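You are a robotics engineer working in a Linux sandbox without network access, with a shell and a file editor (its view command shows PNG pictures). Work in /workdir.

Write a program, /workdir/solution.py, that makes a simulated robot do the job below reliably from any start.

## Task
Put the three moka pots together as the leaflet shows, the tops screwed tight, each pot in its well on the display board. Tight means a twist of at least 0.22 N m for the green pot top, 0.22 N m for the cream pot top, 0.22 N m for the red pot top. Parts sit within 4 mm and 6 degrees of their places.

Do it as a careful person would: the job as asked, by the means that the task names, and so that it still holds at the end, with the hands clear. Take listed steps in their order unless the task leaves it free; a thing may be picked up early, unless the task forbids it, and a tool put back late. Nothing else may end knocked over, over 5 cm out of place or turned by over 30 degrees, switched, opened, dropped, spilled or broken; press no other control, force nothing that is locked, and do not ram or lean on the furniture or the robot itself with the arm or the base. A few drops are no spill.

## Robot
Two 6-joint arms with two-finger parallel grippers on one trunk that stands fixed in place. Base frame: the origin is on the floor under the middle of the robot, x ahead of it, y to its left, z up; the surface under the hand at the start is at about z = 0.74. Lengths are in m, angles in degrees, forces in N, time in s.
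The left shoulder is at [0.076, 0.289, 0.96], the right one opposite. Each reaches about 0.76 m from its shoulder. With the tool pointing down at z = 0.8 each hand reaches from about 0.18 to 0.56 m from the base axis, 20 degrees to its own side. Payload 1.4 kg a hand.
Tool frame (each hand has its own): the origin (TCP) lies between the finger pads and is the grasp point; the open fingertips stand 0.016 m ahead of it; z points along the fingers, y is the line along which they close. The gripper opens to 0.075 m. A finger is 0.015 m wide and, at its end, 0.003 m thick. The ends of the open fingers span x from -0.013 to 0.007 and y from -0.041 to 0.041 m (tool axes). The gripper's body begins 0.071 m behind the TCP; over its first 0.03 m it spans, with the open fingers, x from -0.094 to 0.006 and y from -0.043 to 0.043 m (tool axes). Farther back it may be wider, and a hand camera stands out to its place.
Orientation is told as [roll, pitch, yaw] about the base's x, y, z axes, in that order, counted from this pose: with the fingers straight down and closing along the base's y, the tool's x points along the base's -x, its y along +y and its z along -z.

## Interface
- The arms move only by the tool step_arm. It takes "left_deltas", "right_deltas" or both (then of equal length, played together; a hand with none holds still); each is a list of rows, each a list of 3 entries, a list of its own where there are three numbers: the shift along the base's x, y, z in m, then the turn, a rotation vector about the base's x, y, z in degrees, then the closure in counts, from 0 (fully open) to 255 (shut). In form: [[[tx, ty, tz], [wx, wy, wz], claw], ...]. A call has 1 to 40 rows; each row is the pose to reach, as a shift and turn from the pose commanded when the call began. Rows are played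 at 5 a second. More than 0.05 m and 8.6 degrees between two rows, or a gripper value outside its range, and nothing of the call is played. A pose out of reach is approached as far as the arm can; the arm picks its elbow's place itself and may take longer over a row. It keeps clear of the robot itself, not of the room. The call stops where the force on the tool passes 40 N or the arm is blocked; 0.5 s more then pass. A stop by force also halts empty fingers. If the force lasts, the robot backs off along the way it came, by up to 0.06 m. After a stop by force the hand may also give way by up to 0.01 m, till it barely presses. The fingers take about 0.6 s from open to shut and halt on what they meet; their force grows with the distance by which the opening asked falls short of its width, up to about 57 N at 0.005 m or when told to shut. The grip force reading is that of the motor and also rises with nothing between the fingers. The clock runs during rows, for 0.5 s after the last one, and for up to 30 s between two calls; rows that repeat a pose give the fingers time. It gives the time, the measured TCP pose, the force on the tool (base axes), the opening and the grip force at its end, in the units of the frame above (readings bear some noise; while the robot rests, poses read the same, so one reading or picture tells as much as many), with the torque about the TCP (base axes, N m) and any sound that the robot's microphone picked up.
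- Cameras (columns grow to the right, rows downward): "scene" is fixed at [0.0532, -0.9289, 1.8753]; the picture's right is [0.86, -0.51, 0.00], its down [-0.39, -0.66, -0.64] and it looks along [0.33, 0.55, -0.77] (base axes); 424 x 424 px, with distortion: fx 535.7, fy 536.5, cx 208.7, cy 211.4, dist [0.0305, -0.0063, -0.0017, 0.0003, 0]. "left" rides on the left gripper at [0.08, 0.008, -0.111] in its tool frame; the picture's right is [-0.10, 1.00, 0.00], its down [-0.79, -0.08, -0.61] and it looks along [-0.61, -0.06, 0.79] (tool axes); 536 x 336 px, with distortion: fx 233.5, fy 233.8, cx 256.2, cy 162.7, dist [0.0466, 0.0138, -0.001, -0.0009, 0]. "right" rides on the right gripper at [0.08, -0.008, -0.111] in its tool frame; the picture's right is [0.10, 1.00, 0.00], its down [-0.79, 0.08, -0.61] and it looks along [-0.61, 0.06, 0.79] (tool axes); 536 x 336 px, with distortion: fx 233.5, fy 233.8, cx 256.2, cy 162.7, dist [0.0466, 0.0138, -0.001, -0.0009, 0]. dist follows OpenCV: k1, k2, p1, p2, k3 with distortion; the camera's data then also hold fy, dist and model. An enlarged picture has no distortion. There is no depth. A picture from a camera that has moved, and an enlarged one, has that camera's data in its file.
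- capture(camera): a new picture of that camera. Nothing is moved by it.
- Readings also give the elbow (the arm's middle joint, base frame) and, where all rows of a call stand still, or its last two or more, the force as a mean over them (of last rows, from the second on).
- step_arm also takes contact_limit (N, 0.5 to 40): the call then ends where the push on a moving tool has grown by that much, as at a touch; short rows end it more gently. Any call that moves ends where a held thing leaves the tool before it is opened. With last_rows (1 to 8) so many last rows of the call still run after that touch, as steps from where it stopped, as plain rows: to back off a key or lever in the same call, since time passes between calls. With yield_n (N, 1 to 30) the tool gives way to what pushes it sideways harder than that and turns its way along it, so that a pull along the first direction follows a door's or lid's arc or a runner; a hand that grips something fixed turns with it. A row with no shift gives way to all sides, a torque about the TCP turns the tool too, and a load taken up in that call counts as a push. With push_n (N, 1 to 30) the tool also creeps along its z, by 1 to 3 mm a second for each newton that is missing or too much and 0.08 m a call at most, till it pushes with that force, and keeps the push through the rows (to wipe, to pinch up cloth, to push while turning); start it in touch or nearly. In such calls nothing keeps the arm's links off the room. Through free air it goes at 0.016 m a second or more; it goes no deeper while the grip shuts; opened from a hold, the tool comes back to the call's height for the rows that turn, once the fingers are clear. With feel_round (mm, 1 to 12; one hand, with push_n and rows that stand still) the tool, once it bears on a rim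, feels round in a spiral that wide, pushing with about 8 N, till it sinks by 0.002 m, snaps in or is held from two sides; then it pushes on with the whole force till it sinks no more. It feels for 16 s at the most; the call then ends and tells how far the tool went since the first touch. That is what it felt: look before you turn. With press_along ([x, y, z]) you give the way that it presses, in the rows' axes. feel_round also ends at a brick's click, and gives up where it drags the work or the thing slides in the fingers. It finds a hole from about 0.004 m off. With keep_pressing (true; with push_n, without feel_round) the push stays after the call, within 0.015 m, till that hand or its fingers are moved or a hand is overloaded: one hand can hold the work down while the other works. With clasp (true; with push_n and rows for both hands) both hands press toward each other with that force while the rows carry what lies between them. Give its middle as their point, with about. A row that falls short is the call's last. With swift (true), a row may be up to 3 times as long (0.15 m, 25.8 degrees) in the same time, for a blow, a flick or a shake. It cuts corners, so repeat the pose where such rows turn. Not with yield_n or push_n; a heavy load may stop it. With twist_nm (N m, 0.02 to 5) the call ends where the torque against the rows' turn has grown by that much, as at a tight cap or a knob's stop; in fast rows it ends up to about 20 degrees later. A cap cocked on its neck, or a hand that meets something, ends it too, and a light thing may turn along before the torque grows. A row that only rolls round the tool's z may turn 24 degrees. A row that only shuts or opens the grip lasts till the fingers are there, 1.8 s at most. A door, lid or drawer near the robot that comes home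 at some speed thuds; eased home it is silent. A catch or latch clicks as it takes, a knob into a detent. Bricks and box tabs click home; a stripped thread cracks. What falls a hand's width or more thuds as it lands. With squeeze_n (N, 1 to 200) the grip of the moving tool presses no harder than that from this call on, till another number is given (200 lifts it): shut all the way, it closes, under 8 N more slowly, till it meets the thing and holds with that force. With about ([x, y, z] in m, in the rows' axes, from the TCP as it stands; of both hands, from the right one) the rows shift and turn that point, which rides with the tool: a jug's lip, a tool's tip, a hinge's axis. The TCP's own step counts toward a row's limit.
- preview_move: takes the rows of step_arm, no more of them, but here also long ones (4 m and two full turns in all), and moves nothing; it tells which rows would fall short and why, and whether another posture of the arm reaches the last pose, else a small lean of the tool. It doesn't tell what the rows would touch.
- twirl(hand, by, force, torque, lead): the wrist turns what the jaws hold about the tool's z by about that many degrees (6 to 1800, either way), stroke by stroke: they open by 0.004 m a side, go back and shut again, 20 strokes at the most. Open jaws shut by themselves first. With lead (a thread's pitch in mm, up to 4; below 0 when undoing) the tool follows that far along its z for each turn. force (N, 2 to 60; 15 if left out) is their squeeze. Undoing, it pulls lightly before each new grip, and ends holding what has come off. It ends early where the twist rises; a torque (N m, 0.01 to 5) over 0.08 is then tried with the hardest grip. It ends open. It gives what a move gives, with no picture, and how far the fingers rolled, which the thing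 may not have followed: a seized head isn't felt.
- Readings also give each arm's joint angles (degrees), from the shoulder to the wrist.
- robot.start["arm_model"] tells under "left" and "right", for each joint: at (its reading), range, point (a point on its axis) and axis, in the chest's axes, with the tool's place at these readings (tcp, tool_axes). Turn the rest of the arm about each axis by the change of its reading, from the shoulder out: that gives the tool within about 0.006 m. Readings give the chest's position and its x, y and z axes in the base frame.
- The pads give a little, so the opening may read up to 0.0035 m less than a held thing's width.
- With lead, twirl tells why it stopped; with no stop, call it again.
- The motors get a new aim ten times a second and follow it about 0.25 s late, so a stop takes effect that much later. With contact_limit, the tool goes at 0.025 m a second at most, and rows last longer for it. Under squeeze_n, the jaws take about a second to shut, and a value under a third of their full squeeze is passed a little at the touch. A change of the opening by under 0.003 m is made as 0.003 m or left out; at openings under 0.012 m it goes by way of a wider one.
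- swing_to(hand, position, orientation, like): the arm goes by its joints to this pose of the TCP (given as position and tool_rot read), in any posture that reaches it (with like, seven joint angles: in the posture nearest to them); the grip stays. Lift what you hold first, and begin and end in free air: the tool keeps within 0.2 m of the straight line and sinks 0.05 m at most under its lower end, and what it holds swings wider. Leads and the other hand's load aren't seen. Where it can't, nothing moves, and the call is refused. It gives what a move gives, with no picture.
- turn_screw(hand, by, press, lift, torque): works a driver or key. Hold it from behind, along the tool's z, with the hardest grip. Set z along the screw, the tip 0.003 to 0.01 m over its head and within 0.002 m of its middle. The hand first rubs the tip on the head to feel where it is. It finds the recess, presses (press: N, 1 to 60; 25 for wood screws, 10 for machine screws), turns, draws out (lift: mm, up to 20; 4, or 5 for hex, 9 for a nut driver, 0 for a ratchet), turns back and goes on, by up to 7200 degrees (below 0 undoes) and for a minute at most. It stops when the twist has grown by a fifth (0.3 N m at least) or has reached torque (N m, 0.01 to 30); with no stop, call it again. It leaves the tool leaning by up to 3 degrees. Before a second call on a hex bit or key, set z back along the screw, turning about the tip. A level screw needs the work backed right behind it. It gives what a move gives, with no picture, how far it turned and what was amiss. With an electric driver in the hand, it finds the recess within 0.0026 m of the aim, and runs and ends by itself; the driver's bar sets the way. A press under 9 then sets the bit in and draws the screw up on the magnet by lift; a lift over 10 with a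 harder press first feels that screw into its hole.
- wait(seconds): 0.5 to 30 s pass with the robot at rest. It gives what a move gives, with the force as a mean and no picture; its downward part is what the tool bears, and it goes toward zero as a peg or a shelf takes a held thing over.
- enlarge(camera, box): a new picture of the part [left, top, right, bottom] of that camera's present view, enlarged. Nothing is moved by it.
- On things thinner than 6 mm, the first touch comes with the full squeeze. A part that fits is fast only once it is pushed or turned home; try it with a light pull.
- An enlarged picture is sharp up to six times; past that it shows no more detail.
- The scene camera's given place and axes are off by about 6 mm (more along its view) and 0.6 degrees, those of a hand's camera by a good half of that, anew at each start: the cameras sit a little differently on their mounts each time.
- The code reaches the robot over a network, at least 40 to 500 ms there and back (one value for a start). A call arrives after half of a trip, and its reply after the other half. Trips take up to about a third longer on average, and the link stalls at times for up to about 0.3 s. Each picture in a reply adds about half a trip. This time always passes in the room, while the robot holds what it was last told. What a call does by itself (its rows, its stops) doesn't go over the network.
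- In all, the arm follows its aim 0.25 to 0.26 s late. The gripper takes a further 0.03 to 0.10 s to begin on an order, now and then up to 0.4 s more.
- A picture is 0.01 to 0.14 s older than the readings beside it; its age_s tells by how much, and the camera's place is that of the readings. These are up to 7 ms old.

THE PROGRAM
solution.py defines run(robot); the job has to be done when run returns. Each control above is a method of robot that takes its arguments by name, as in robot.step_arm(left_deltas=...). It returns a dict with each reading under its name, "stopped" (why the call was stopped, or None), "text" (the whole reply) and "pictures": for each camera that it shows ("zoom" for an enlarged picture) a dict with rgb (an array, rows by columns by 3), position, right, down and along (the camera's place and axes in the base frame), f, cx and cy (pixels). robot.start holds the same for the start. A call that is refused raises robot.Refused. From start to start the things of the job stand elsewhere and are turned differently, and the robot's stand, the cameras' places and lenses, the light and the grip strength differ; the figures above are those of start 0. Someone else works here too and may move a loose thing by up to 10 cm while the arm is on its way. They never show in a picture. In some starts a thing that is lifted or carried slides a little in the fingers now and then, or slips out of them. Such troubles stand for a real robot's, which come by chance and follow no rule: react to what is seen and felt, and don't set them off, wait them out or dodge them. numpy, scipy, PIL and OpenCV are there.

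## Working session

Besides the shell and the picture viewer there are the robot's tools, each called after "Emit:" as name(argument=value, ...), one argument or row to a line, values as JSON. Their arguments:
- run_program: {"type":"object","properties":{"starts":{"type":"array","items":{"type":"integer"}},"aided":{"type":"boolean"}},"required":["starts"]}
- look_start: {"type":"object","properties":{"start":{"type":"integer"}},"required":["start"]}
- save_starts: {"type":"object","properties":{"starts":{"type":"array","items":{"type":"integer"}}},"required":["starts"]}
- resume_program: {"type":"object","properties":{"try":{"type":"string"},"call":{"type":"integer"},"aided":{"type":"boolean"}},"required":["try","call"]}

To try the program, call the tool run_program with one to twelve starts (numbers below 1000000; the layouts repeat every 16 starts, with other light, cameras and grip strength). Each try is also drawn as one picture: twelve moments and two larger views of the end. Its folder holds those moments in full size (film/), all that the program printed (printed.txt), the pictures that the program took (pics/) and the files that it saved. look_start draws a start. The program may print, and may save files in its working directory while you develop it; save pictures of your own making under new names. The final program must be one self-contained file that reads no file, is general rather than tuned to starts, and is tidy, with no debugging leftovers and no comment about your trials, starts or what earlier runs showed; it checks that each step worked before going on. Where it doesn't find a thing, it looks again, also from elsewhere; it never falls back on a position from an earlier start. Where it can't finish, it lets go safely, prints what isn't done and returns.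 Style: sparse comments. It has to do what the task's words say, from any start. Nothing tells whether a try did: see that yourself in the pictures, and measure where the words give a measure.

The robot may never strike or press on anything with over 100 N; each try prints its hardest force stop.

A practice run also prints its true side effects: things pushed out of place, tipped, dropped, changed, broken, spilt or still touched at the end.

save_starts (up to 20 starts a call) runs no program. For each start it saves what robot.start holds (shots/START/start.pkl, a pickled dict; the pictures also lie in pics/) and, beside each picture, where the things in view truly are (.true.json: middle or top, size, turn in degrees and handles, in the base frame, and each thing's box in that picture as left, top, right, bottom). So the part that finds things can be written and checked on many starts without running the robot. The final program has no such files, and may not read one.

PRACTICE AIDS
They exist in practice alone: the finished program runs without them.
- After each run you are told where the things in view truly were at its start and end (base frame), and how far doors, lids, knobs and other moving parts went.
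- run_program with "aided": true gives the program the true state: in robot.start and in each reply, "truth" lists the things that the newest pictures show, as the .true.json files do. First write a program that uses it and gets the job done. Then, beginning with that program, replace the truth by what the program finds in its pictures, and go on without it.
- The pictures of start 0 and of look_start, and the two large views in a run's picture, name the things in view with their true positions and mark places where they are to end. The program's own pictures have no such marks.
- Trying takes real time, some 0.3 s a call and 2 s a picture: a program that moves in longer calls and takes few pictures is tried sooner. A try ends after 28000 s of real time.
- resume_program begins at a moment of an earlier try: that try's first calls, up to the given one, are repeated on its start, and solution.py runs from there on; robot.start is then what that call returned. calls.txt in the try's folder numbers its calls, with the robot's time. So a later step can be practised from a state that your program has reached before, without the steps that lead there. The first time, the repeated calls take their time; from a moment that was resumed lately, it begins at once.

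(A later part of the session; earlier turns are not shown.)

View /workdir/tmp/scenes0.png

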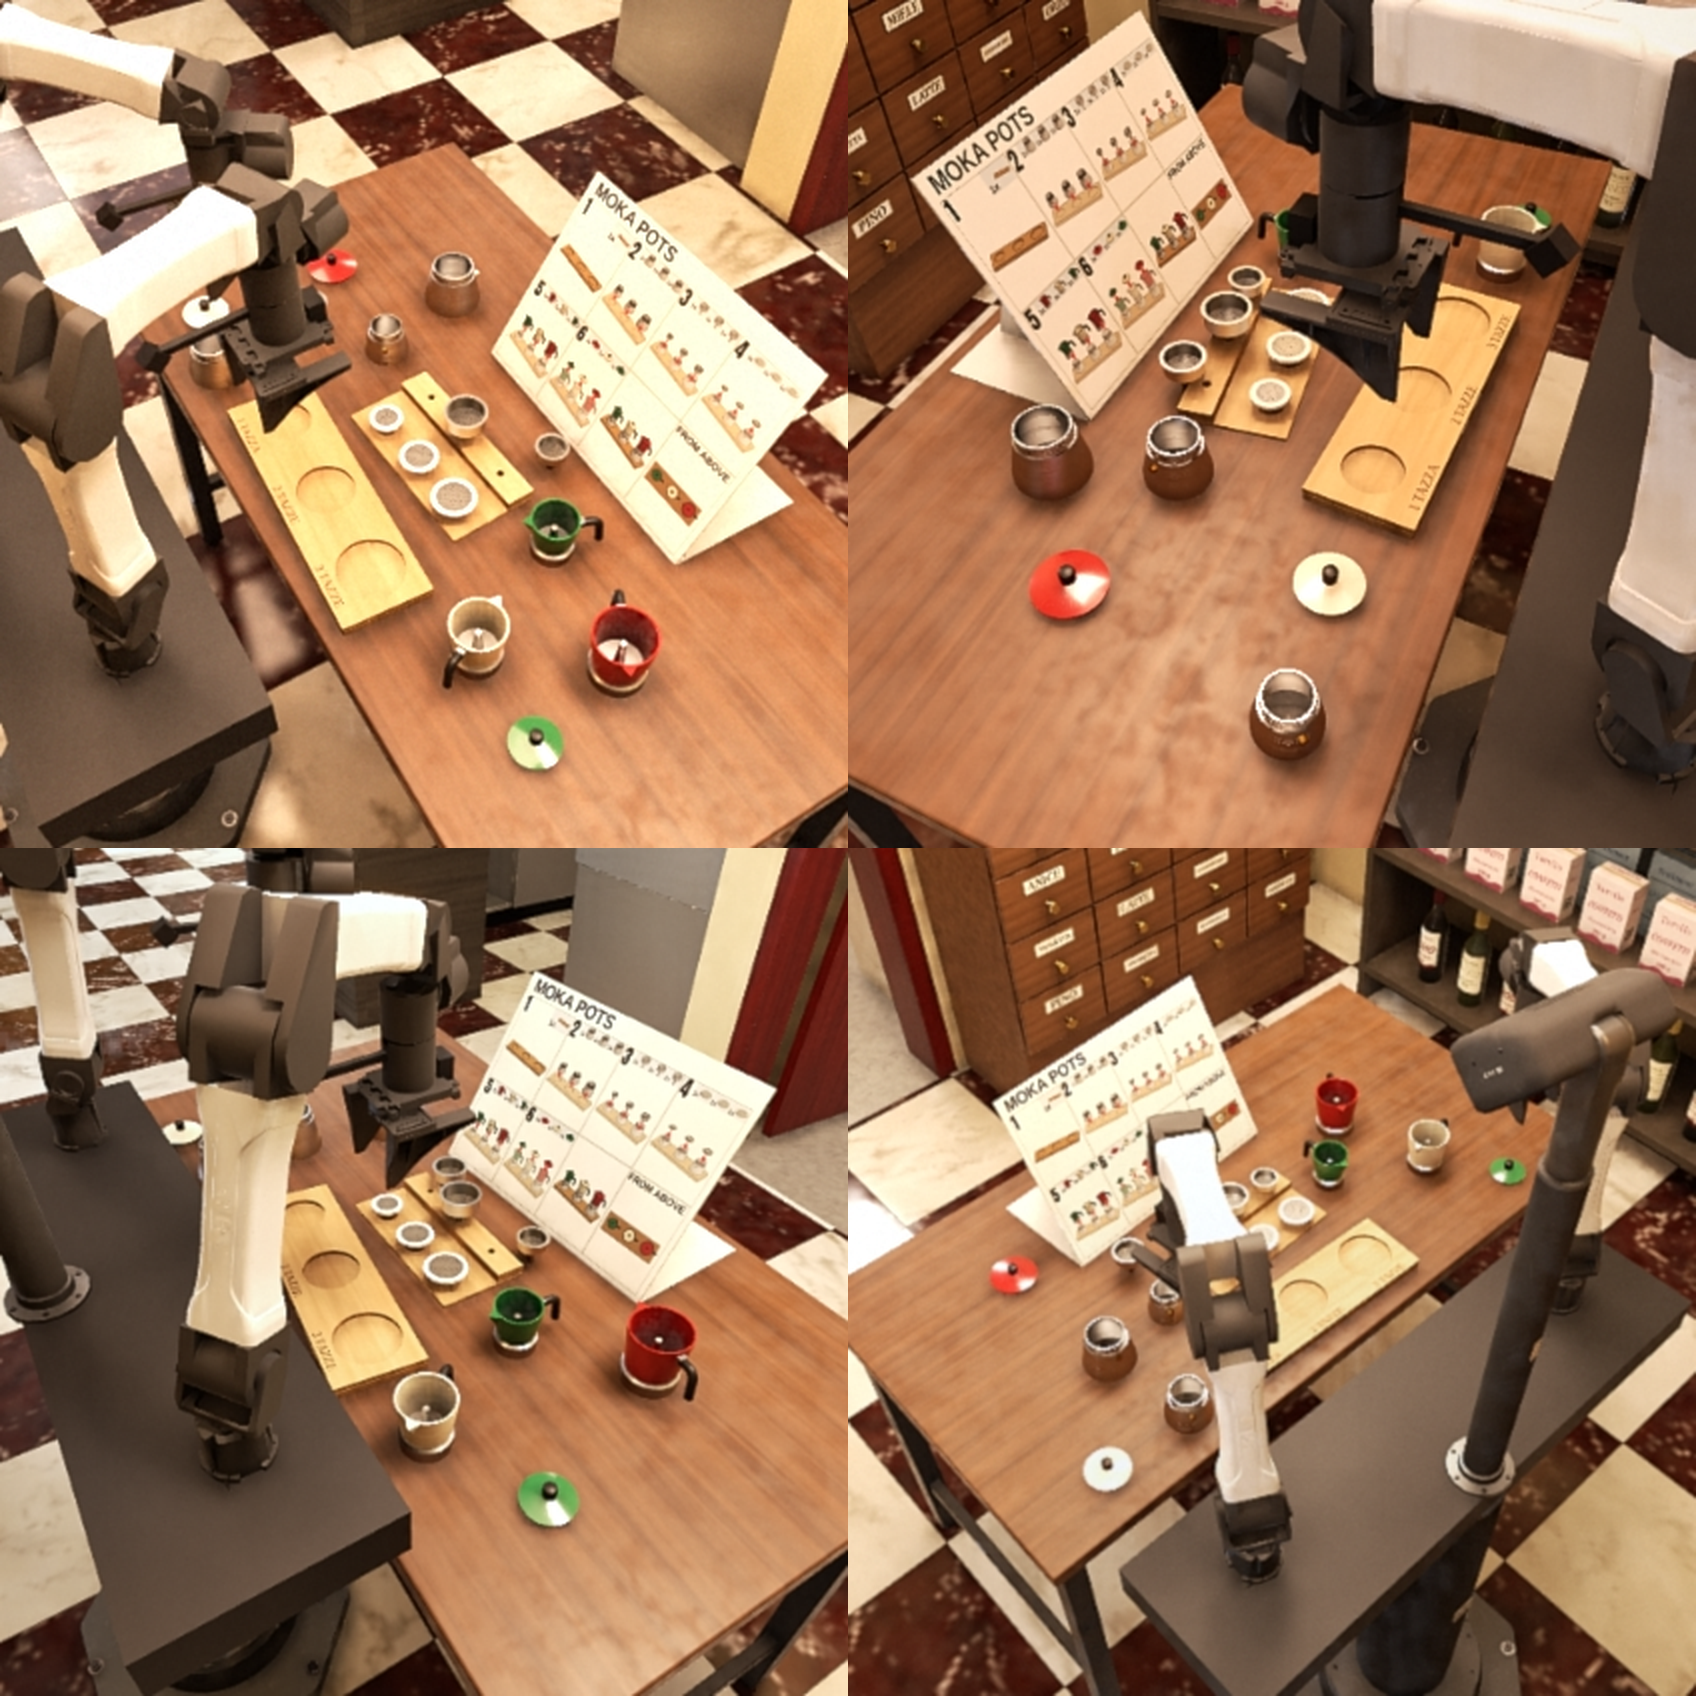

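```bash
cd /workdir && python3 -c "
from PIL import Image
im=Image.new('RGB',(1696,1272))
for i in range(12):
    a=Image.open(f'shots/{4+i}/pics/000_scene.png').resize((424,424))
    im.paste(a,((i%4)*424,(i//4)*424))
im.save(f'tmp/scenes_rest.png')
"
python3 -c "
import json, pickle, numpy as np
names=None
rows={}
for s in range(16):
    for t in json.load(open(f'/workdir/shots/{s}/pics/000_scene.true.json'))['things']:
        rows.setdefault(t['name'],[]).append(t)
for n,r in rows.items():
    print(n,len(r), set(tuple(t['size']) for t in r))
    print('   x',' '.join('%6.3f'%t['centre'][0] for t in r))
    print('   y',' '.join('%6.3f'%t['centre'][1] for t in r))
    if 'funnel' in n: print('   z',' '.join('%6.3f'%t['foot_top_z'][0] for t in r))
    if 'board' in n or 'top' in n or 'small filter' in n: print('   a',' '.join('%6.0f'%t['yaw'] for t in r))
    if any(t['tilt'] for t in r): print('   t',' '.join('%6.0f'%t['tilt'] for t in r))
for s in range(16):
    d=pickle.load(open(f'/workdir/shots/{s}/start.pkl','rb'))
    p=d['pictures']['scene'];l=d['pictures']['left']
    print(s,p['position'],p['f'],p['rgb'].shape,l['f'],l['rgb'].shape,d['chest position'],d['left_position'],d['right_position'],d['arm_model']['left']['point'][0])
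"
```

```text
beech display board 16 {(0.38, 0.12, 0.019)}
   x  0.355  0.323  0.275  0.358  0.304  0.335  0.338  0.275  0.291  0.247  0.316  0.337  0.249  0.304  0.334  0.346
   y -0.156 -0.068 -0.024 -0.087 -0.147 -0.109 -0.110 -0.072 -0.014  0.083 -0.137 -0.049  0.039 -0.130  0.032  0.034
   a    -93    -92    -97    -92    -91    -85    -89    -94    -87    -93     93    -85    -88    -92    -87    -88
small boiler 16 {(0.064, 0.064, 0.052)}
   x  0.558  0.308  0.520  0.502  0.521  0.465  0.456  0.430  0.373  0.573  0.475  0.507  0.594  0.555  0.613  0.552
   y  0.042  0.346  0.265  0.079  0.077  0.115  0.161  0.150  0.410  0.256  0.180  0.229  0.347  0.160  0.284  0.227
small coffee funnel 16 {(0.045, 0.045, 0.044)}
   x  0.638  0.570  0.532  0.576  0.535  0.562  0.569  0.479  0.485  0.504  0.530  0.559  0.505  0.516  0.516  0.550
   y -0.257 -0.132 -0.128 -0.196 -0.191 -0.204 -0.225 -0.171 -0.100 -0.092 -0.127 -0.157  0.030 -0.172 -0.372 -0.044
   z  0.740  0.746  0.740  0.746  0.746  0.740  0.740  0.746  0.746  0.746  0.746  0.746  0.740  0.746  0.740  0.746
small filter plate 16 {(0.046, 0.046, 0.008)}
   x  0.484  0.473  0.411  0.494  0.467  0.461  0.461  0.431  0.411  0.419  0.436  0.484  0.388  0.455  0.461  0.490
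   y -0.089  0.015  0.060 -0.040 -0.029 -0.040 -0.040 -0.001  0.060  0.063  0.022  0.002  0.115 -0.007  0.110  0.121
   a    -87    -81    -90    -87    -92    -90    -90    -99    -90    -86    -83    -90    -80    -95    -90    -95
green pot lid 16 {(0.061, 0.061, 0.029)}
   x  0.403  0.293  0.323  0.330  0.396  0.284  0.311  0.257  0.273  0.247  0.427  0.482  0.328  0.309  0.271  0.456
   y -0.566 -0.462 -0.436 -0.544 -0.614 -0.394 -0.550 -0.494 -0.433 -0.440 -0.495 -0.472 -0.330 -0.518 -0.387 -0.385
medium boiler 16 {(0.074, 0.074, 0.06)}
   x  0.327  0.521  0.241  0.335  0.299  0.306  0.341  0.344  0.244  0.334  0.670  0.387  0.261  0.302  0.474  0.339
   y  0.130  0.142  0.288  0.179  0.130  0.158  0.149  0.286  0.250  0.386  0.159  0.238  0.323  0.351  0.481  0.324
medium coffee funnel 16 {(0.052, 0.052, 0.052)}
   x  0.485  0.573  0.519  0.604  0.541  0.562  0.572  0.536  0.485  0.493  0.509  0.558  0.461  0.568  0.564  0.564
   y  0.139  0.027  0.060  0.072 -0.031 -0.096 -0.033  0.084  0.060  0.068  0.032  0.003  0.128 -0.015  0.130  0.115
   z  0.740  0.740  0.740  0.740  0.746  0.740  0.740  0.740  0.746  0.746  0.746  0.746  0.746  0.740  0.740  0.746
medium filter plate 16 {(0.053, 0.053, 0.008)}
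   x  0.489  0.485  0.411  0.498  0.464  0.461  0.461  0.418  0.411  0.424  0.446  0.485  0.401  0.448  0.461  0.484
   y -0.169 -0.064 -0.020 -0.120 -0.109 -0.120 -0.120 -0.080 -0.020 -0.017 -0.057 -0.078  0.036 -0.087  0.030  0.042
cream pot lid 16 {(0.068, 0.068, 0.029)}
   x  0.360  0.326  0.221  0.339  0.305  0.301  0.348  0.301  0.255  0.223  0.325  0.285  0.269  0.300  0.255  0.313
   y  0.243  0.207  0.428  0.326  0.300  0.278  0.311  0.397  0.428  0.388  0.319  0.294  0.434  0.158  0.340  0.488
large boiler 16 {(0.084, 0.084, 0.068)}
   x  0.697  0.644  0.372  0.490  0.421  0.431  0.630  0.473  0.371  0.412  0.282  0.486  0.373  0.430  0.364  0.451
   y  0.085  0.191  0.302  0.205  0.189  0.234  0.213  0.315  0.276  0.249  0.183  0.127  0.311  0.160  0.325  0.312
large coffee funnel 16 {(0.059, 0.059, 0.06)}
   x  0.563  0.558  0.485  0.572  0.538  0.575  0.535  0.541  0.509  0.498  0.519  0.559  0.483  0.522  0.504  0.557
   y -0.164 -0.053 -0.020 -0.117 -0.111  0.161 -0.120  0.167  0.182 -0.012 -0.048 -0.077  0.223 -0.093  0.256  0.035
   z  0.746  0.746  0.746  0.746  0.746  0.740  0.746  0.740  0.740  0.746  0.746  0.746  0.740  0.746  0.740  0.746
large filter plate 16 {(0.06, 0.06, 0.008)}
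   x  0.494  0.497  0.411  0.502  0.461  0.461  0.461  0.406  0.411  0.430  0.456  0.485  0.415  0.442  0.461  0.477
   y -0.249 -0.143 -0.100 -0.200 -0.189 -0.200 -0.200 -0.159 -0.100 -0.097 -0.136 -0.158 -0.043 -0.167 -0.050 -0.038
red pot lid 16 {(0.075, 0.075, 0.029)}
   x  0.571  0.548  0.354  0.722  0.472  0.574  0.470  0.441  0.628  0.478  0.449  0.511  0.470  0.460  0.309  0.620
   y  0.239  0.307  0.427  0.218  0.331  0.328  0.303  0.436  0.324  0.368  0.329  0.394  0.509  0.355  0.546  0.440
green pot top 16 {(0.105, 0.061, 0.066)}
   x  0.576  0.561  0.435  0.541  0.462  0.535  0.529  0.394  0.439  0.447  0.483  0.498  0.484  0.509  0.526  0.397
   y -0.369 -0.250 -0.241 -0.306 -0.324 -0.319 -0.336 -0.516 -0.204 -0.245 -0.307 -0.261 -0.190 -0.321 -0.245 -0.231
   a    -26     -7     -4      0    -32    -51     -4   -111     13      3   -171    -15      0     10     72   -179
cream pot top 16 {(0.112, 0.068, 0.074)}
   x  0.396  0.313  0.264  0.445  0.315  0.401  0.329  0.308  0.290  0.261  0.307  0.307  0.302  0.291  0.253  0.288
   y -0.447 -0.339 -0.300 -0.466 -0.439 -0.441 -0.418 -0.375 -0.332 -0.237 -0.388 -0.333 -0.217 -0.391 -0.255 -0.323
   a   -156      9     34    -79    168     65      0   -180     11     13   -174    147      7      7    -93   -177
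red pot top 16 {(0.119, 0.075, 0.082)}
   x  0.540  0.518  0.526  0.627  0.535  0.547  0.455  0.465  0.457  0.398  0.575  0.555  0.546  0.558  0.386  0.577
   y -0.530 -0.401 -0.375 -0.415 -0.494 -0.458 -0.533 -0.300 -0.366 -0.416 -0.464 -0.352 -0.322 -0.452 -0.242 -0.287
   a     58   -128    -99    -33    -71    -94     27     -1    -68    140    -75      1    -59    -26      7    177
0 [ 0.0532 -0.9289  1.8753] 535.7 (424, 424, 3) 233.5 (336, 536, 3) [-0.0, 0.0001, 0.9601] [0.3224, 0.0914, 0.9588] [0.2763, -0.1873, 1.0163] [0.06, 0.3, -0.0409]
1 [0.1839 0.6621 1.4723] 444.4 (424, 424, 3) 233.5 (336, 536, 3) [-0.0001, 0.0002, 0.96] [0.2978, 0.1494, 1.0028] [0.2608, -0.4608, 0.9582] [0.06, 0.3, -0.0409]
2 [-0.0181 -0.738   1.4564] 385.9 (424, 424, 3) 233.5 (336, 536, 3) [0.0, 0.0, 0.96] [0.2851, 0.1724, 1.0181] [0.3225, -0.086, 0.9592] [0.06, 0.3, -0.0409]
3 [-0.4006  0.721   2.1691] 572.2 (424, 424, 3) 233.5 (336, 536, 3) [-0.0001, -0.0001, 0.96] [0.3097, 0.1242, 1.0092] [0.2545, -0.4687, 1.0008] [0.06, 0.3, -0.0409]
4 [-0.4403 -0.9902  1.6226] 522.3 (424, 424, 3) 233.5 (336, 536, 3) [-0.0001, -0.0001, 0.9599] [0.3129, 0.1159, 0.9592] [0.3016, -0.5492, 0.959] [0.06, 0.3, -0.0409]
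5 [-0.2197 -1.0718  1.5445] 556.3 (424, 424, 3) 233.5 (336, 536, 3) [0.0001, -0.0001, 0.96] [0.304, 0.1377, 0.9592] [0.2949, -0.1553, 1.0181] [0.06, 0.3, -0.0409]
6 [ 0.0209 -1.1317  1.654 ] 572.2 (424, 424, 3) 233.5 (336, 536, 3) [-0.0001, 0.0001, 0.9601] [0.2567, 0.0956, 1.0076] [0.2996, -0.145, 1.021] [0.06, 0.3, -0.0409]
7 [0.0889 0.0519 1.8989] 332.6 (424, 424, 3) 233.5 (336, 536, 3) [0.0002, 0.0001, 0.96] [0.3401, 0.2003, 0.9593] [0.2815, -0.4333, 1.0079] [0.06, 0.3, -0.0409]
8 [ 0.1411 -0.073   1.8581] 391.5 (424, 424, 3) 233.5 (336, 536, 3) [0.0, -0.0, 0.9602] [0.3438, 0.1945, 0.9599] [0.2782, -0.4392, 0.9597] [0.06, 0.3, -0.0409]
9 [-0.0482 -0.016   1.7975] 400.9 (424, 424, 3) 233.5 (336, 536, 3) [-0.0002, 0.0001, 0.9602] [0.3378, 0.2031, 0.9602] [0.2861, -0.4224, 0.9581] [0.06, 0.3, -0.0409]
10 [ 0.2542 -0.9242  1.3856] 481.6 (424, 424, 3) 233.5 (336, 536, 3) [0.0, 0.0001, 0.9601] [0.3129, 0.1169, 0.9975] [0.346, -0.1893, 0.9602] [0.06, 0.3, -0.0409]
11 [-0.0659 -0.2725  2.1588] 549.9 (424, 424, 3) 233.5 (336, 536, 3) [0.0001, 0.0001, 0.9598] [0.35, 0.1857, 0.9588] [0.2659, -0.4583, 0.9803] [0.06, 0.3, -0.0409]
12 [0.0997 0.7962 1.5947] 419.8 (424, 424, 3) 233.5 (336, 536, 3) [-0.0002, 0.0002, 0.9601] [0.2738, 0.1913, 1.0288] [0.298, -0.3968, 0.9557] [0.06, 0.3, -0.0409]
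13 [ 0.1236 -0.5982  1.7132] 370.8 (424, 424, 3) 233.5 (336, 536, 3) [-0.0, -0.0001, 0.9602] [0.2658, 0.0676, 0.9959] [0.2496, -0.4764, 0.9856] [0.06, 0.3, -0.0409]
14 [-0.0503 -0.6749  1.9522] 572.2 (424, 424, 3) 233.5 (336, 536, 3) [-0.0, -0.0001, 0.9601] [0.2725, 0.2866, 0.9586] [0.3024, -0.3891, 0.9576] [0.06, 0.3, -0.0409]
15 [ 0.183  -0.5294  1.6596] 362.3 (424, 424, 3) 233.5 (336, 536, 3) [-0.0001, -0.0, 0.96] [0.341, 0.1979, 0.959] [0.2925, -0.4138, 0.9581] [0.06, 0.3, -0.0409]
```

View /workdir/tmp/scenes_rest.png

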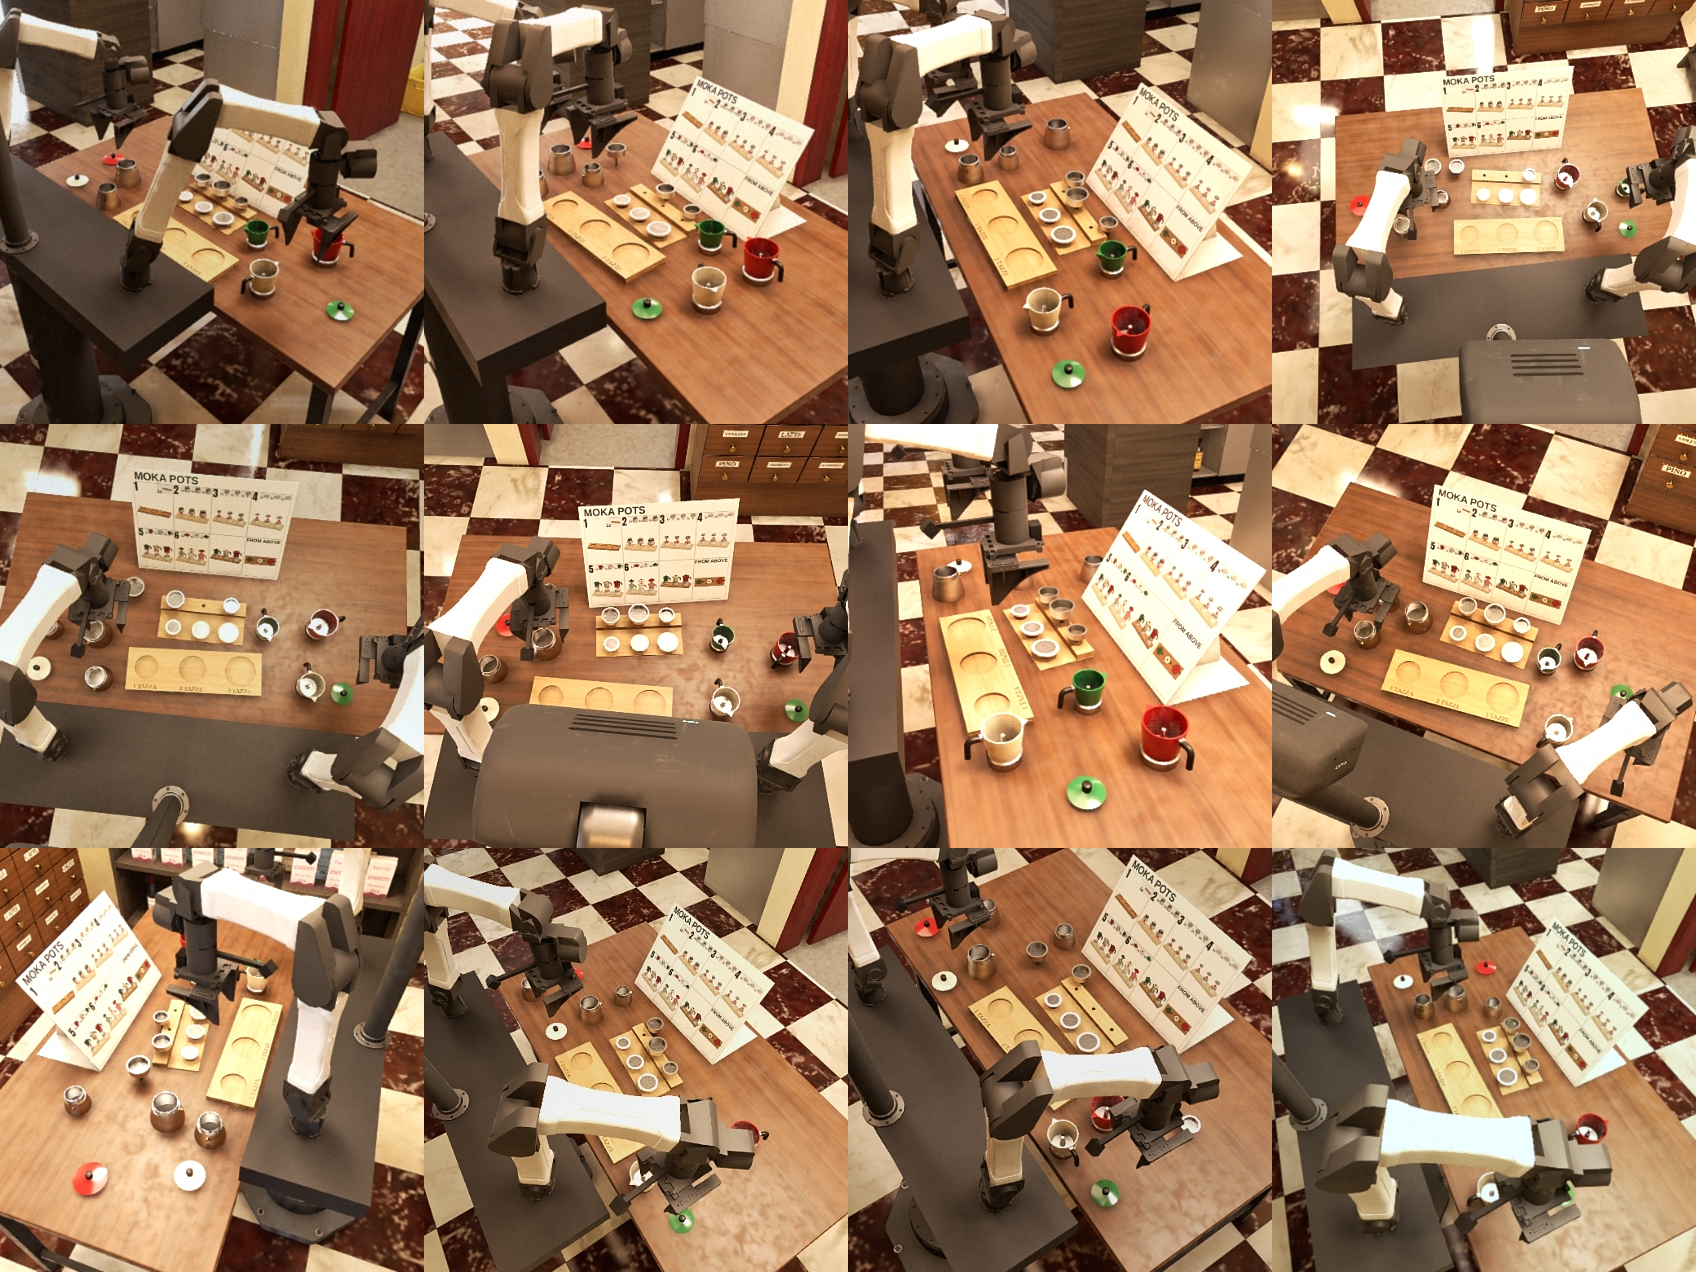

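```bash
cd /workdir && cat > solution.py <<'EOF'
import numpy as np, json
def run(robot):
    print(robot.start['text'])
    print([a for a in dir(robot) if not a.startswith('_')])
    p = robot.start['pictures']['scene']['position']
    print(json.dumps(robot.start.get('truth'))[:1500])
    if p[1] > -0.1:
        for box in ([150,70,250,140],[230,70,330,140],[150,120,250,190],[230,120,330,190],[160,170,270,240]):
            r = robot.enlarge(camera='scene', box=box)
            print(r['text'], {k:(v.shape if k=='rgb' else v) for k,v in r['pictures']['zoom'].items()})
    else:
        for box in ([80,130,150,200],[80,180,200,320],[150,150,260,250],[200,240,280,310],[110,280,190,350],[280,270,360,350],[205,340,275,400],[210,120,270,180]):
            r = robot.enlarge(camera='scene', box=box)
            print(r['text'], {k:(v.shape if k=='rgb' else v) for k,v in r['pictures']['zoom'].items()})
EOF
```

```text
(no output)
```

Emit:
run_program(
  starts=[9,10],
  aided=true,
)

```text
start 9: the program ran to its end; ended at 1 s after 5 calls; force stops 0; side effects: none; picture: runs/002_start9/film.png
truly, at the start (base frame, m): beech display board middle [0.247, 0.083, 0.749], turned -93.0 degrees; small boiler middle [0.573, 0.256, 0.766], turned 17.0 degrees; small coffee funnel middle [0.504, -0.092, 0.768], turned -86.0 degrees; small filter plate middle [0.419, 0.063, 0.762], turned -86.0 degrees; green pot lid middle [0.247, -0.44, 0.754], turned 3.0 degrees; medium boiler middle [0.334, 0.386, 0.77], turned -178.0 degrees; medium coffee funnel middle [0.493, 0.068, 0.772], turned -86.0 degrees; medium filter plate middle [0.424, -0.017, 0.762], turned -86.0 degrees; cream pot lid middle [0.223, 0.388, 0.754], turned -76.0 degrees; large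 boiler middle [0.412, 0.249, 0.774], turned 157.0 degrees; large coffee funnel middle [0.498, -0.012, 0.776], turned -86.0 degrees; large filter plate middle [0.43, -0.097, 0.762], turned -86.0 degrees; red pot lid middle [0.478, 0.368, 0.754], turned -22.0 degrees; green pot top middle [0.447, -0.245, 0.773], turned 3.0 degrees; cream pot top middle [0.261, -0.237, 0.777], turned 13.0 degrees; red pot top middle [0.398, -0.416, 0.781], turned 140.0 degrees
truly, at the end (base frame, m): beech display board middle [0.247, 0.083, 0.749], turned -93.0 degrees; small boiler middle [0.573, 0.256, 0.766], turned 17.0 degrees; small coffee funnel middle [0.504, -0.092, 0.768], turned -86.0 degrees; small filter plate middle [0.419, 0.063, 0.762], turned -86.0 degrees; green pot lid middle [0.247, -0.44, 0.754], turned 3.0 degrees; medium boiler middle [0.334, 0.386, 0.77], turned -178.0 degrees; medium coffee funnel middle [0.493, 0.068, 0.772], turned -86.0 degrees; medium filter plate middle [0.424, -0.017, 0.762], turned -86.0 degrees; cream pot lid middle [0.223, 0.388, 0.754], turned -76.0 degrees; large boiler middle [0.412, 0.249, 0.774], turned 157.0 degrees; large coffee funnel middle [0.498, -0.012, 0.776], turned -86.0 degrees; large filter plate middle [0.43, -0.097, 0.762], turned -86.0 degrees; red pot lid middle [0.478, 0.368, 0.754], turned -22.0 degrees; green pot top middle [0.447, -0.245, 0.773], turned 3.0 degrees; cream pot top middle [0.261, -0.237, 0.777], turned 13.0 degrees; red pot top middle [0.398, -0.416, 0.781], turned 140.0 degrees
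046, 0.008], "yaw": -86.0, "tilt": 0, "foot_top_z": [0.758, 0.765]}, {"name": "green pot lid", "centre": [0.247, -0.44, 0.754], "size": [0.061, 0.061, 0.029], "yaw": 3.0, "tilt": 0, "foot_top_z": [0.74, 0.769]}, {"name": "medium boiler", "centre": [0.334, 0.386, 0.77], "size": [0.074, 0.074, 0.06], "yaw": -178.0, "tilt": 0, "foot_top_z": [0.74, 0.8]}, {"name": "medium coffee funnel", "centre": [0.493, 0.068, 0.772], "size": [0.052, 0.052, 0.052], "yaw": -86.0, "tilt": 0, "foot_top_z": [0.746, 0.798]}, {"name": "medium filter plate", "centre": [0.424, -0.017, 0.762], "size": [0.053, 0.053, 0.008], "yaw": -86.0, "tilt": 0, "foot_top_z": [0.758, 0.765]}, {"name": "cream pot lid", "centre": [0.223, 0.388, 0.754], "size": [0.068, 0.068, 0.029], "yaw": -76.0, "tilt": 0, "foot_top_z": [0.74, 0.769]}, {"name": "large boiler", "centre": [0.412, 0.249, 0.774], "size": [0.084, 0.084, 0.068], "yaw": 157.0, "tilt": 0, "foot_top_z": [0.74, 0.808]}, {"name": "large coffee f
4.25 times; it has an f, cx and cy of its own {'position': array([-0.0482, -0.016 ,  1.7975]), 'right': array([ 0.032 , -0.9995,  0.    ]), 'down': array([-0.9039, -0.029 , -0.4269]), 'along': array([ 0.4266,  0.0137, -0.9043]), 'f': 1704.0, 'cx': 248.8, 'cy': 661.4, 'age_s': 0.043, 'rgb': (424, 424, 3)}
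4.26 times; it has an f, cx and cy of its own {'position': array([-0.0482, -0.016 ,  1.7975]), 'right': array([ 0.032 , -0.9995,  0.    ]), 'down': array([-0.9039, -0.029 , -0.4269]), 'along': array([ 0.4266,  0.0137, -0.9043]), 'f': 1708.2, 'cx': -90.4, 'cy': 662.0, 'age_s': 0.02, 'rgb': (424, 424, 3)}
4.24 times; it has an f, cx and cy of its own {'position': array([-0.0482, -0.016 ,  1.7975]), 'right': array([ 0.032 , -0.9995,  0.    ]), 'down': array([-0.9039, -0.029 , -0.4269]), 'along': array([ 0.4266,  0.0137, -0.9043]), 'f': 1701.2, 'cx': 248.8, 'cy': 450.2, 'age_s': 0.03, 'rgb': (424, 424, 3)}
4.25 times; it has an f, cx and cy of its own {'position': array([-0.0482, -0.016 ,  1.7975]), 'right': array([ 0.032 , -0.9995,  0.    ]), 'down': array([-0.9039, -0.029 , -0.4269]), 'along': array([ 0.4266,  0.0137, -0.9043]), 'f': 1705.4, 'cx': -90.3, 'cy': 450.5, 'age_s': 0.04, 'rgb': (424, 424, 3)}
3.86 times; it has an f, cx and cy of its own {'position': array([-0.0482, -0.016 ,  1.7975]), 'right': array([ 0.032 , -0.9995,  0.    ]), 'down': array([-0.9039, -0.029 , -0.4269]), 'along': array([ 0.4266,  0.0137, -0.9043]), 'f': 1546.6, 'cx': 187.7, 'cy': 236.3, 'age_s': 0.04, 'rgb': (424, 424, 3)}

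start 10: the program ran to its end; ended at 1 s after 8 calls; force stops 0; side effects: none; picture: runs/002_start10/film.png
truly, at the start (base frame, m): beech display board middle [0.316, -0.137, 0.749], turned 93.0 degrees; small boiler middle [0.475, 0.18, 0.766], turned 158.0 degrees; small coffee funnel middle [0.53, -0.127, 0.768], turned -83.0 degrees; small filter plate middle [0.436, 0.022, 0.762], turned -83.0 degrees; green pot lid middle [0.427, -0.495, 0.754], turned -40.0 degrees; medium boiler middle [0.67, 0.159, 0.77], turned 126.0 degrees; medium coffee funnel middle [0.509, 0.032, 0.772], turned -83.0 degrees; medium filter plate middle [0.446, -0.057, 0.762], turned -83.0 degrees; cream pot lid middle [0.325, 0.319, 0.754], turned -42.0 degrees; large boiler middle [0.282, 0.183, 0.774], turned 113.0 degrees; large coffee funnel middle [0.519, -0.048, 0.776], turned -83.0 degrees; large filter plate middle [0.456, -0.136, 0.762], turned -83.0 degrees; red pot lid middle [0.449, 0.329, 0.754], turned -178.0 degrees; green pot top middle [0.483, -0.307, 0.773], turned -171.0 degrees; cream pot top middle [0.307, -0.388, 0.777], turned -174.0 degrees; red pot top middle [0.575, -0.464, 0.781], turned -75.0 degrees
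truly, at the end (base frame, m): beech display board middle [0.316, -0.137, 0.749], turned 93.0 degrees; small boiler middle [0.475, 0.18, 0.766], turned 158.0 degrees; small coffee funnel middle [0.53, -0.127, 0.768], turned -83.0 degrees; small filter plate middle [0.436, 0.022, 0.762], turned -83.0 degrees; green pot lid middle [0.427, -0.495, 0.754], turned -40.0 degrees; medium boiler middle [0.67, 0.159, 0.77], turned 126.0 degrees; medium coffee funnel middle [0.509, 0.032, 0.772], turned -83.0 degrees; medium filter plate middle [0.446, -0.057, 0.762], turned -83.0 degrees; cream pot lid middle [0.325, 0.319, 0.754], turned -42.0 degrees; large boiler middle [0.282, 0.183, 0.774], turned 113.0 degrees; large coffee funnel middle [0.519, -0.048, 0.776], turned -83.0 degrees; large filter plate middle [0.456, -0.136, 0.762], turned -83.0 degrees; red pot lid middle [0.449, 0.329, 0.754], turned -178.0 degrees; green pot top middle [0.483, -0.307, 0.773], turned -171.0 degrees; cream pot top middle [0.307, -0.388, 0.777], turned -174.0 degrees; red pot top middle [0.575, -0.464, 0.781], turned -75.0 degrees
ot_top_z": [0.74, 0.808]}, {"name": "large coffee f
6.07 times; it has an f, cx and cy of its own {'position': array([ 0.2542, -0.9242,  1.3856]), 'right': array([ 0.9607, -0.2777,  0.    ]), 'down': array([-0.1643, -0.5683, -0.8062]), 'along': array([ 0.2239,  0.7745, -0.5916]), 'f': 2922.9, 'cx': 779.4, 'cy': 492.2, 'age_s': 0.088, 'rgb': (424, 424, 3)}
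3.03 times; it has an f, cx and cy of its own {'position': array([ 0.2542, -0.9242,  1.3856]), 'right': array([ 0.9607, -0.2777,  0.    ]), 'down': array([-0.1643, -0.5683, -0.8062]), 'along': array([ 0.2239,  0.7745, -0.5916]), 'f': 1461.5, 'cx': 420.0, 'cy': 95.1, 'age_s': 0.101, 'rgb': (424, 424, 3)}
3.86 times; it has an f, cx and cy of its own {'position': array([ 0.2542, -0.9242,  1.3856]), 'right': array([ 0.9607, -0.2777,  0.    ]), 'down': array([-0.1643, -0.5683, -0.8062]), 'along': array([ 0.2239,  0.7745, -0.5916]), 'f': 1857.9, 'cx': 226.2, 'cy': 255.6, 'age_s': 0.057, 'rgb': (424, 424, 3)}
5.30 times; it has an f, cx and cy of its own {'position': array([ 0.2542, -0.9242,  1.3856]), 'right': array([ 0.9607, -0.2777,  0.    ]), 'down': array([-0.1643, -0.5683, -0.8062]), 'along': array([ 0.2239,  0.7745, -0.5916]), 'f': 2554.6, 'cx': 46.0, 'cy': -125.0, 'age_s': 0.07, 'rgb': (424, 424, 3)}
5.30 times; it has an f, cx and cy of its own {'position': array([ 0.2542, -0.9242,  1.3856]), 'right': array([ 0.9607, -0.2777,  0.    ]), 'down': array([-0.1643, -0.5683, -0.8062]), 'along': array([ 0.2239,  0.7745, -0.5916]), 'f': 2554.6, 'cx': 523.0, 'cy': -336.4, 'age_s': 0.093, 'rgb': (424, 424, 3)}
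5.32 times; it has an f, cx and cy of its own {'position': array([ 0.2542, -0.9242,  1.3856]), 'right': array([ 0.9607, -0.2777,  0.    ]), 'down': array([-0.1643, -0.5683, -0.8062]), 'along': array([ 0.2239,  0.7745, -0.5916]), 'f': 2559.8, 'cx': -378.1, 'cy': -310.6, 'age_s': 0.107, 'rgb': (424, 424, 3)}
6.06 times; it has an f, cx and cy of its own {'position': array([ 0.2542, -0.9242,  1.3856]), 'right': array([ 0.9607, -0.2777,  0.    ]), 'down': array([-0.1643, -0.5683, -0.8062]), 'along': array([ 0.2239,  0.7745, -0.5916]), 'f': 2919.6, 'cx': 22.5, 'cy': -746.2, 'age_s': 0.073, 'rgb': (424, 424, 3)}
7.07 times; it has an f, cx and cy of its own {'position': array([ 0.2542, -0.9242,  1.3856]), 'right': array([ 0.9607, -0.2777,  0.    ]), 'down': array([-0.1643, -0.5683, -0.8062]), 'along': array([ 0.2239,  0.7745, -0.5916]), 'f': 3406.2, 'cx': -9.3, 'cy': 644.5, 'age_s': 0.086, 'rgb': (424, 424, 3)}
```

```bash
cd /workdir && ls runs/002_start9 runs/002_start9/* && cat runs/002_start9/calls.txt && head -c 1500 runs/002_start9/printed.txt | tail -c 600; cat > mont.py <<'EOF'
import sys
from PIL import Image, ImageDraw
def mont(files,out,cols=3,scale=1.0,label=True):
    ims=[Image.open(f).convert('RGB') if isinstance(f,str) else Image.fromarray(f) for f in files]
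    w=int(max(i.width for i in ims)*scale);h=int(max(i.height for i in ims)*scale)
    rows=(len(ims)+cols-1)//cols
    M=Image.new('RGB',(w*cols,h*rows))
    for k,i in enumerate(ims):
        i=i.resize((int(i.width*scale),int(i.height*scale)),Image.LANCZOS)
        if label and isinstance(files[k],str): ImageDraw.Draw(i).text((3,3),files[k].split('/')[-1],fill=(0,255,255))
        M.paste(i,((k%cols)*w,(k//cols)*h))
    M.save(out)
if __name__=='__main__':
    mont(sys.argv[4:],sys.argv[1],int(sys.argv[2]),float(sys.argv[3]))
EOF
python3 mont.py tmp/a.png 2 1.7 $(ls runs/002_start9/pics/*zoom*.png | head -4); python3 mont.py tmp/b.png 3 1.3 $(ls runs/002_start10/pics/*zoom*.png) $(ls runs/002_start9/pics/*zoom*.png | tail -1)
```

```text
runs/002_start9/calls.txt
runs/002_start9/film.png
runs/002_start9/printed.txt
runs/002_start9/solution.py

runs/002_start9:
calls.txt
film
film.png
pics
printed.txt
solution.py

runs/002_start9/film:
00_0s.png
01_0s.png
02_0s.png
03_0s.png
04_0s.png
05_0s.png
06_1s.png
07_1s.png
08_1s.png
09_1s.png
10_1s.png
11_1s.png

runs/002_start9/pics:
000_left.json
000_left.png
000_right.json
000_right.png
000_scene.json
000_scene.png
001_zoom.json
001_zoom.png
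002_zoom.json
002_zoom.png
003_zoom.json
003_zoom.png
004_zoom.json
004_zoom.png
005_zoom.json
005_zoom.png
1 0.1 s enlarge
2 0.2 s enlarge
3 0.3 s enlarge
4 0.4 s enlarge
5 0.5 s enlarge
": [0.573, 0.256, 0.766], "size": [0.064, 0.064, 0.052], "yaw": 17.0, "tilt": 0, "foot_top_z": [0.74, 0.792]}, {"name": "small coffee funnel", "centre": [0.504, -0.092, 0.768], "size": [0.045, 0.045, 0.044], "yaw": -86.0, "tilt": 0, "foot_top_z": [0.746, 0.79]}, {"name": "small filter plate", "centre": [0.419, 0.063, 0.762], "size": [0.046, 0.046, 0.008], "yaw": -86.0, "tilt": 0, "foot_top_z": [0.758, 0.765]}, {"name": "green pot lid", "centre": [0.247, -0.44, 0.754], "size": [0.061, 0.061, 0.029], "yaw": 3.0, "tilt": 0, "foot_top_z": [0.74, 0.769]}, {"name": "medium boiler", "centre": [0.334,
```

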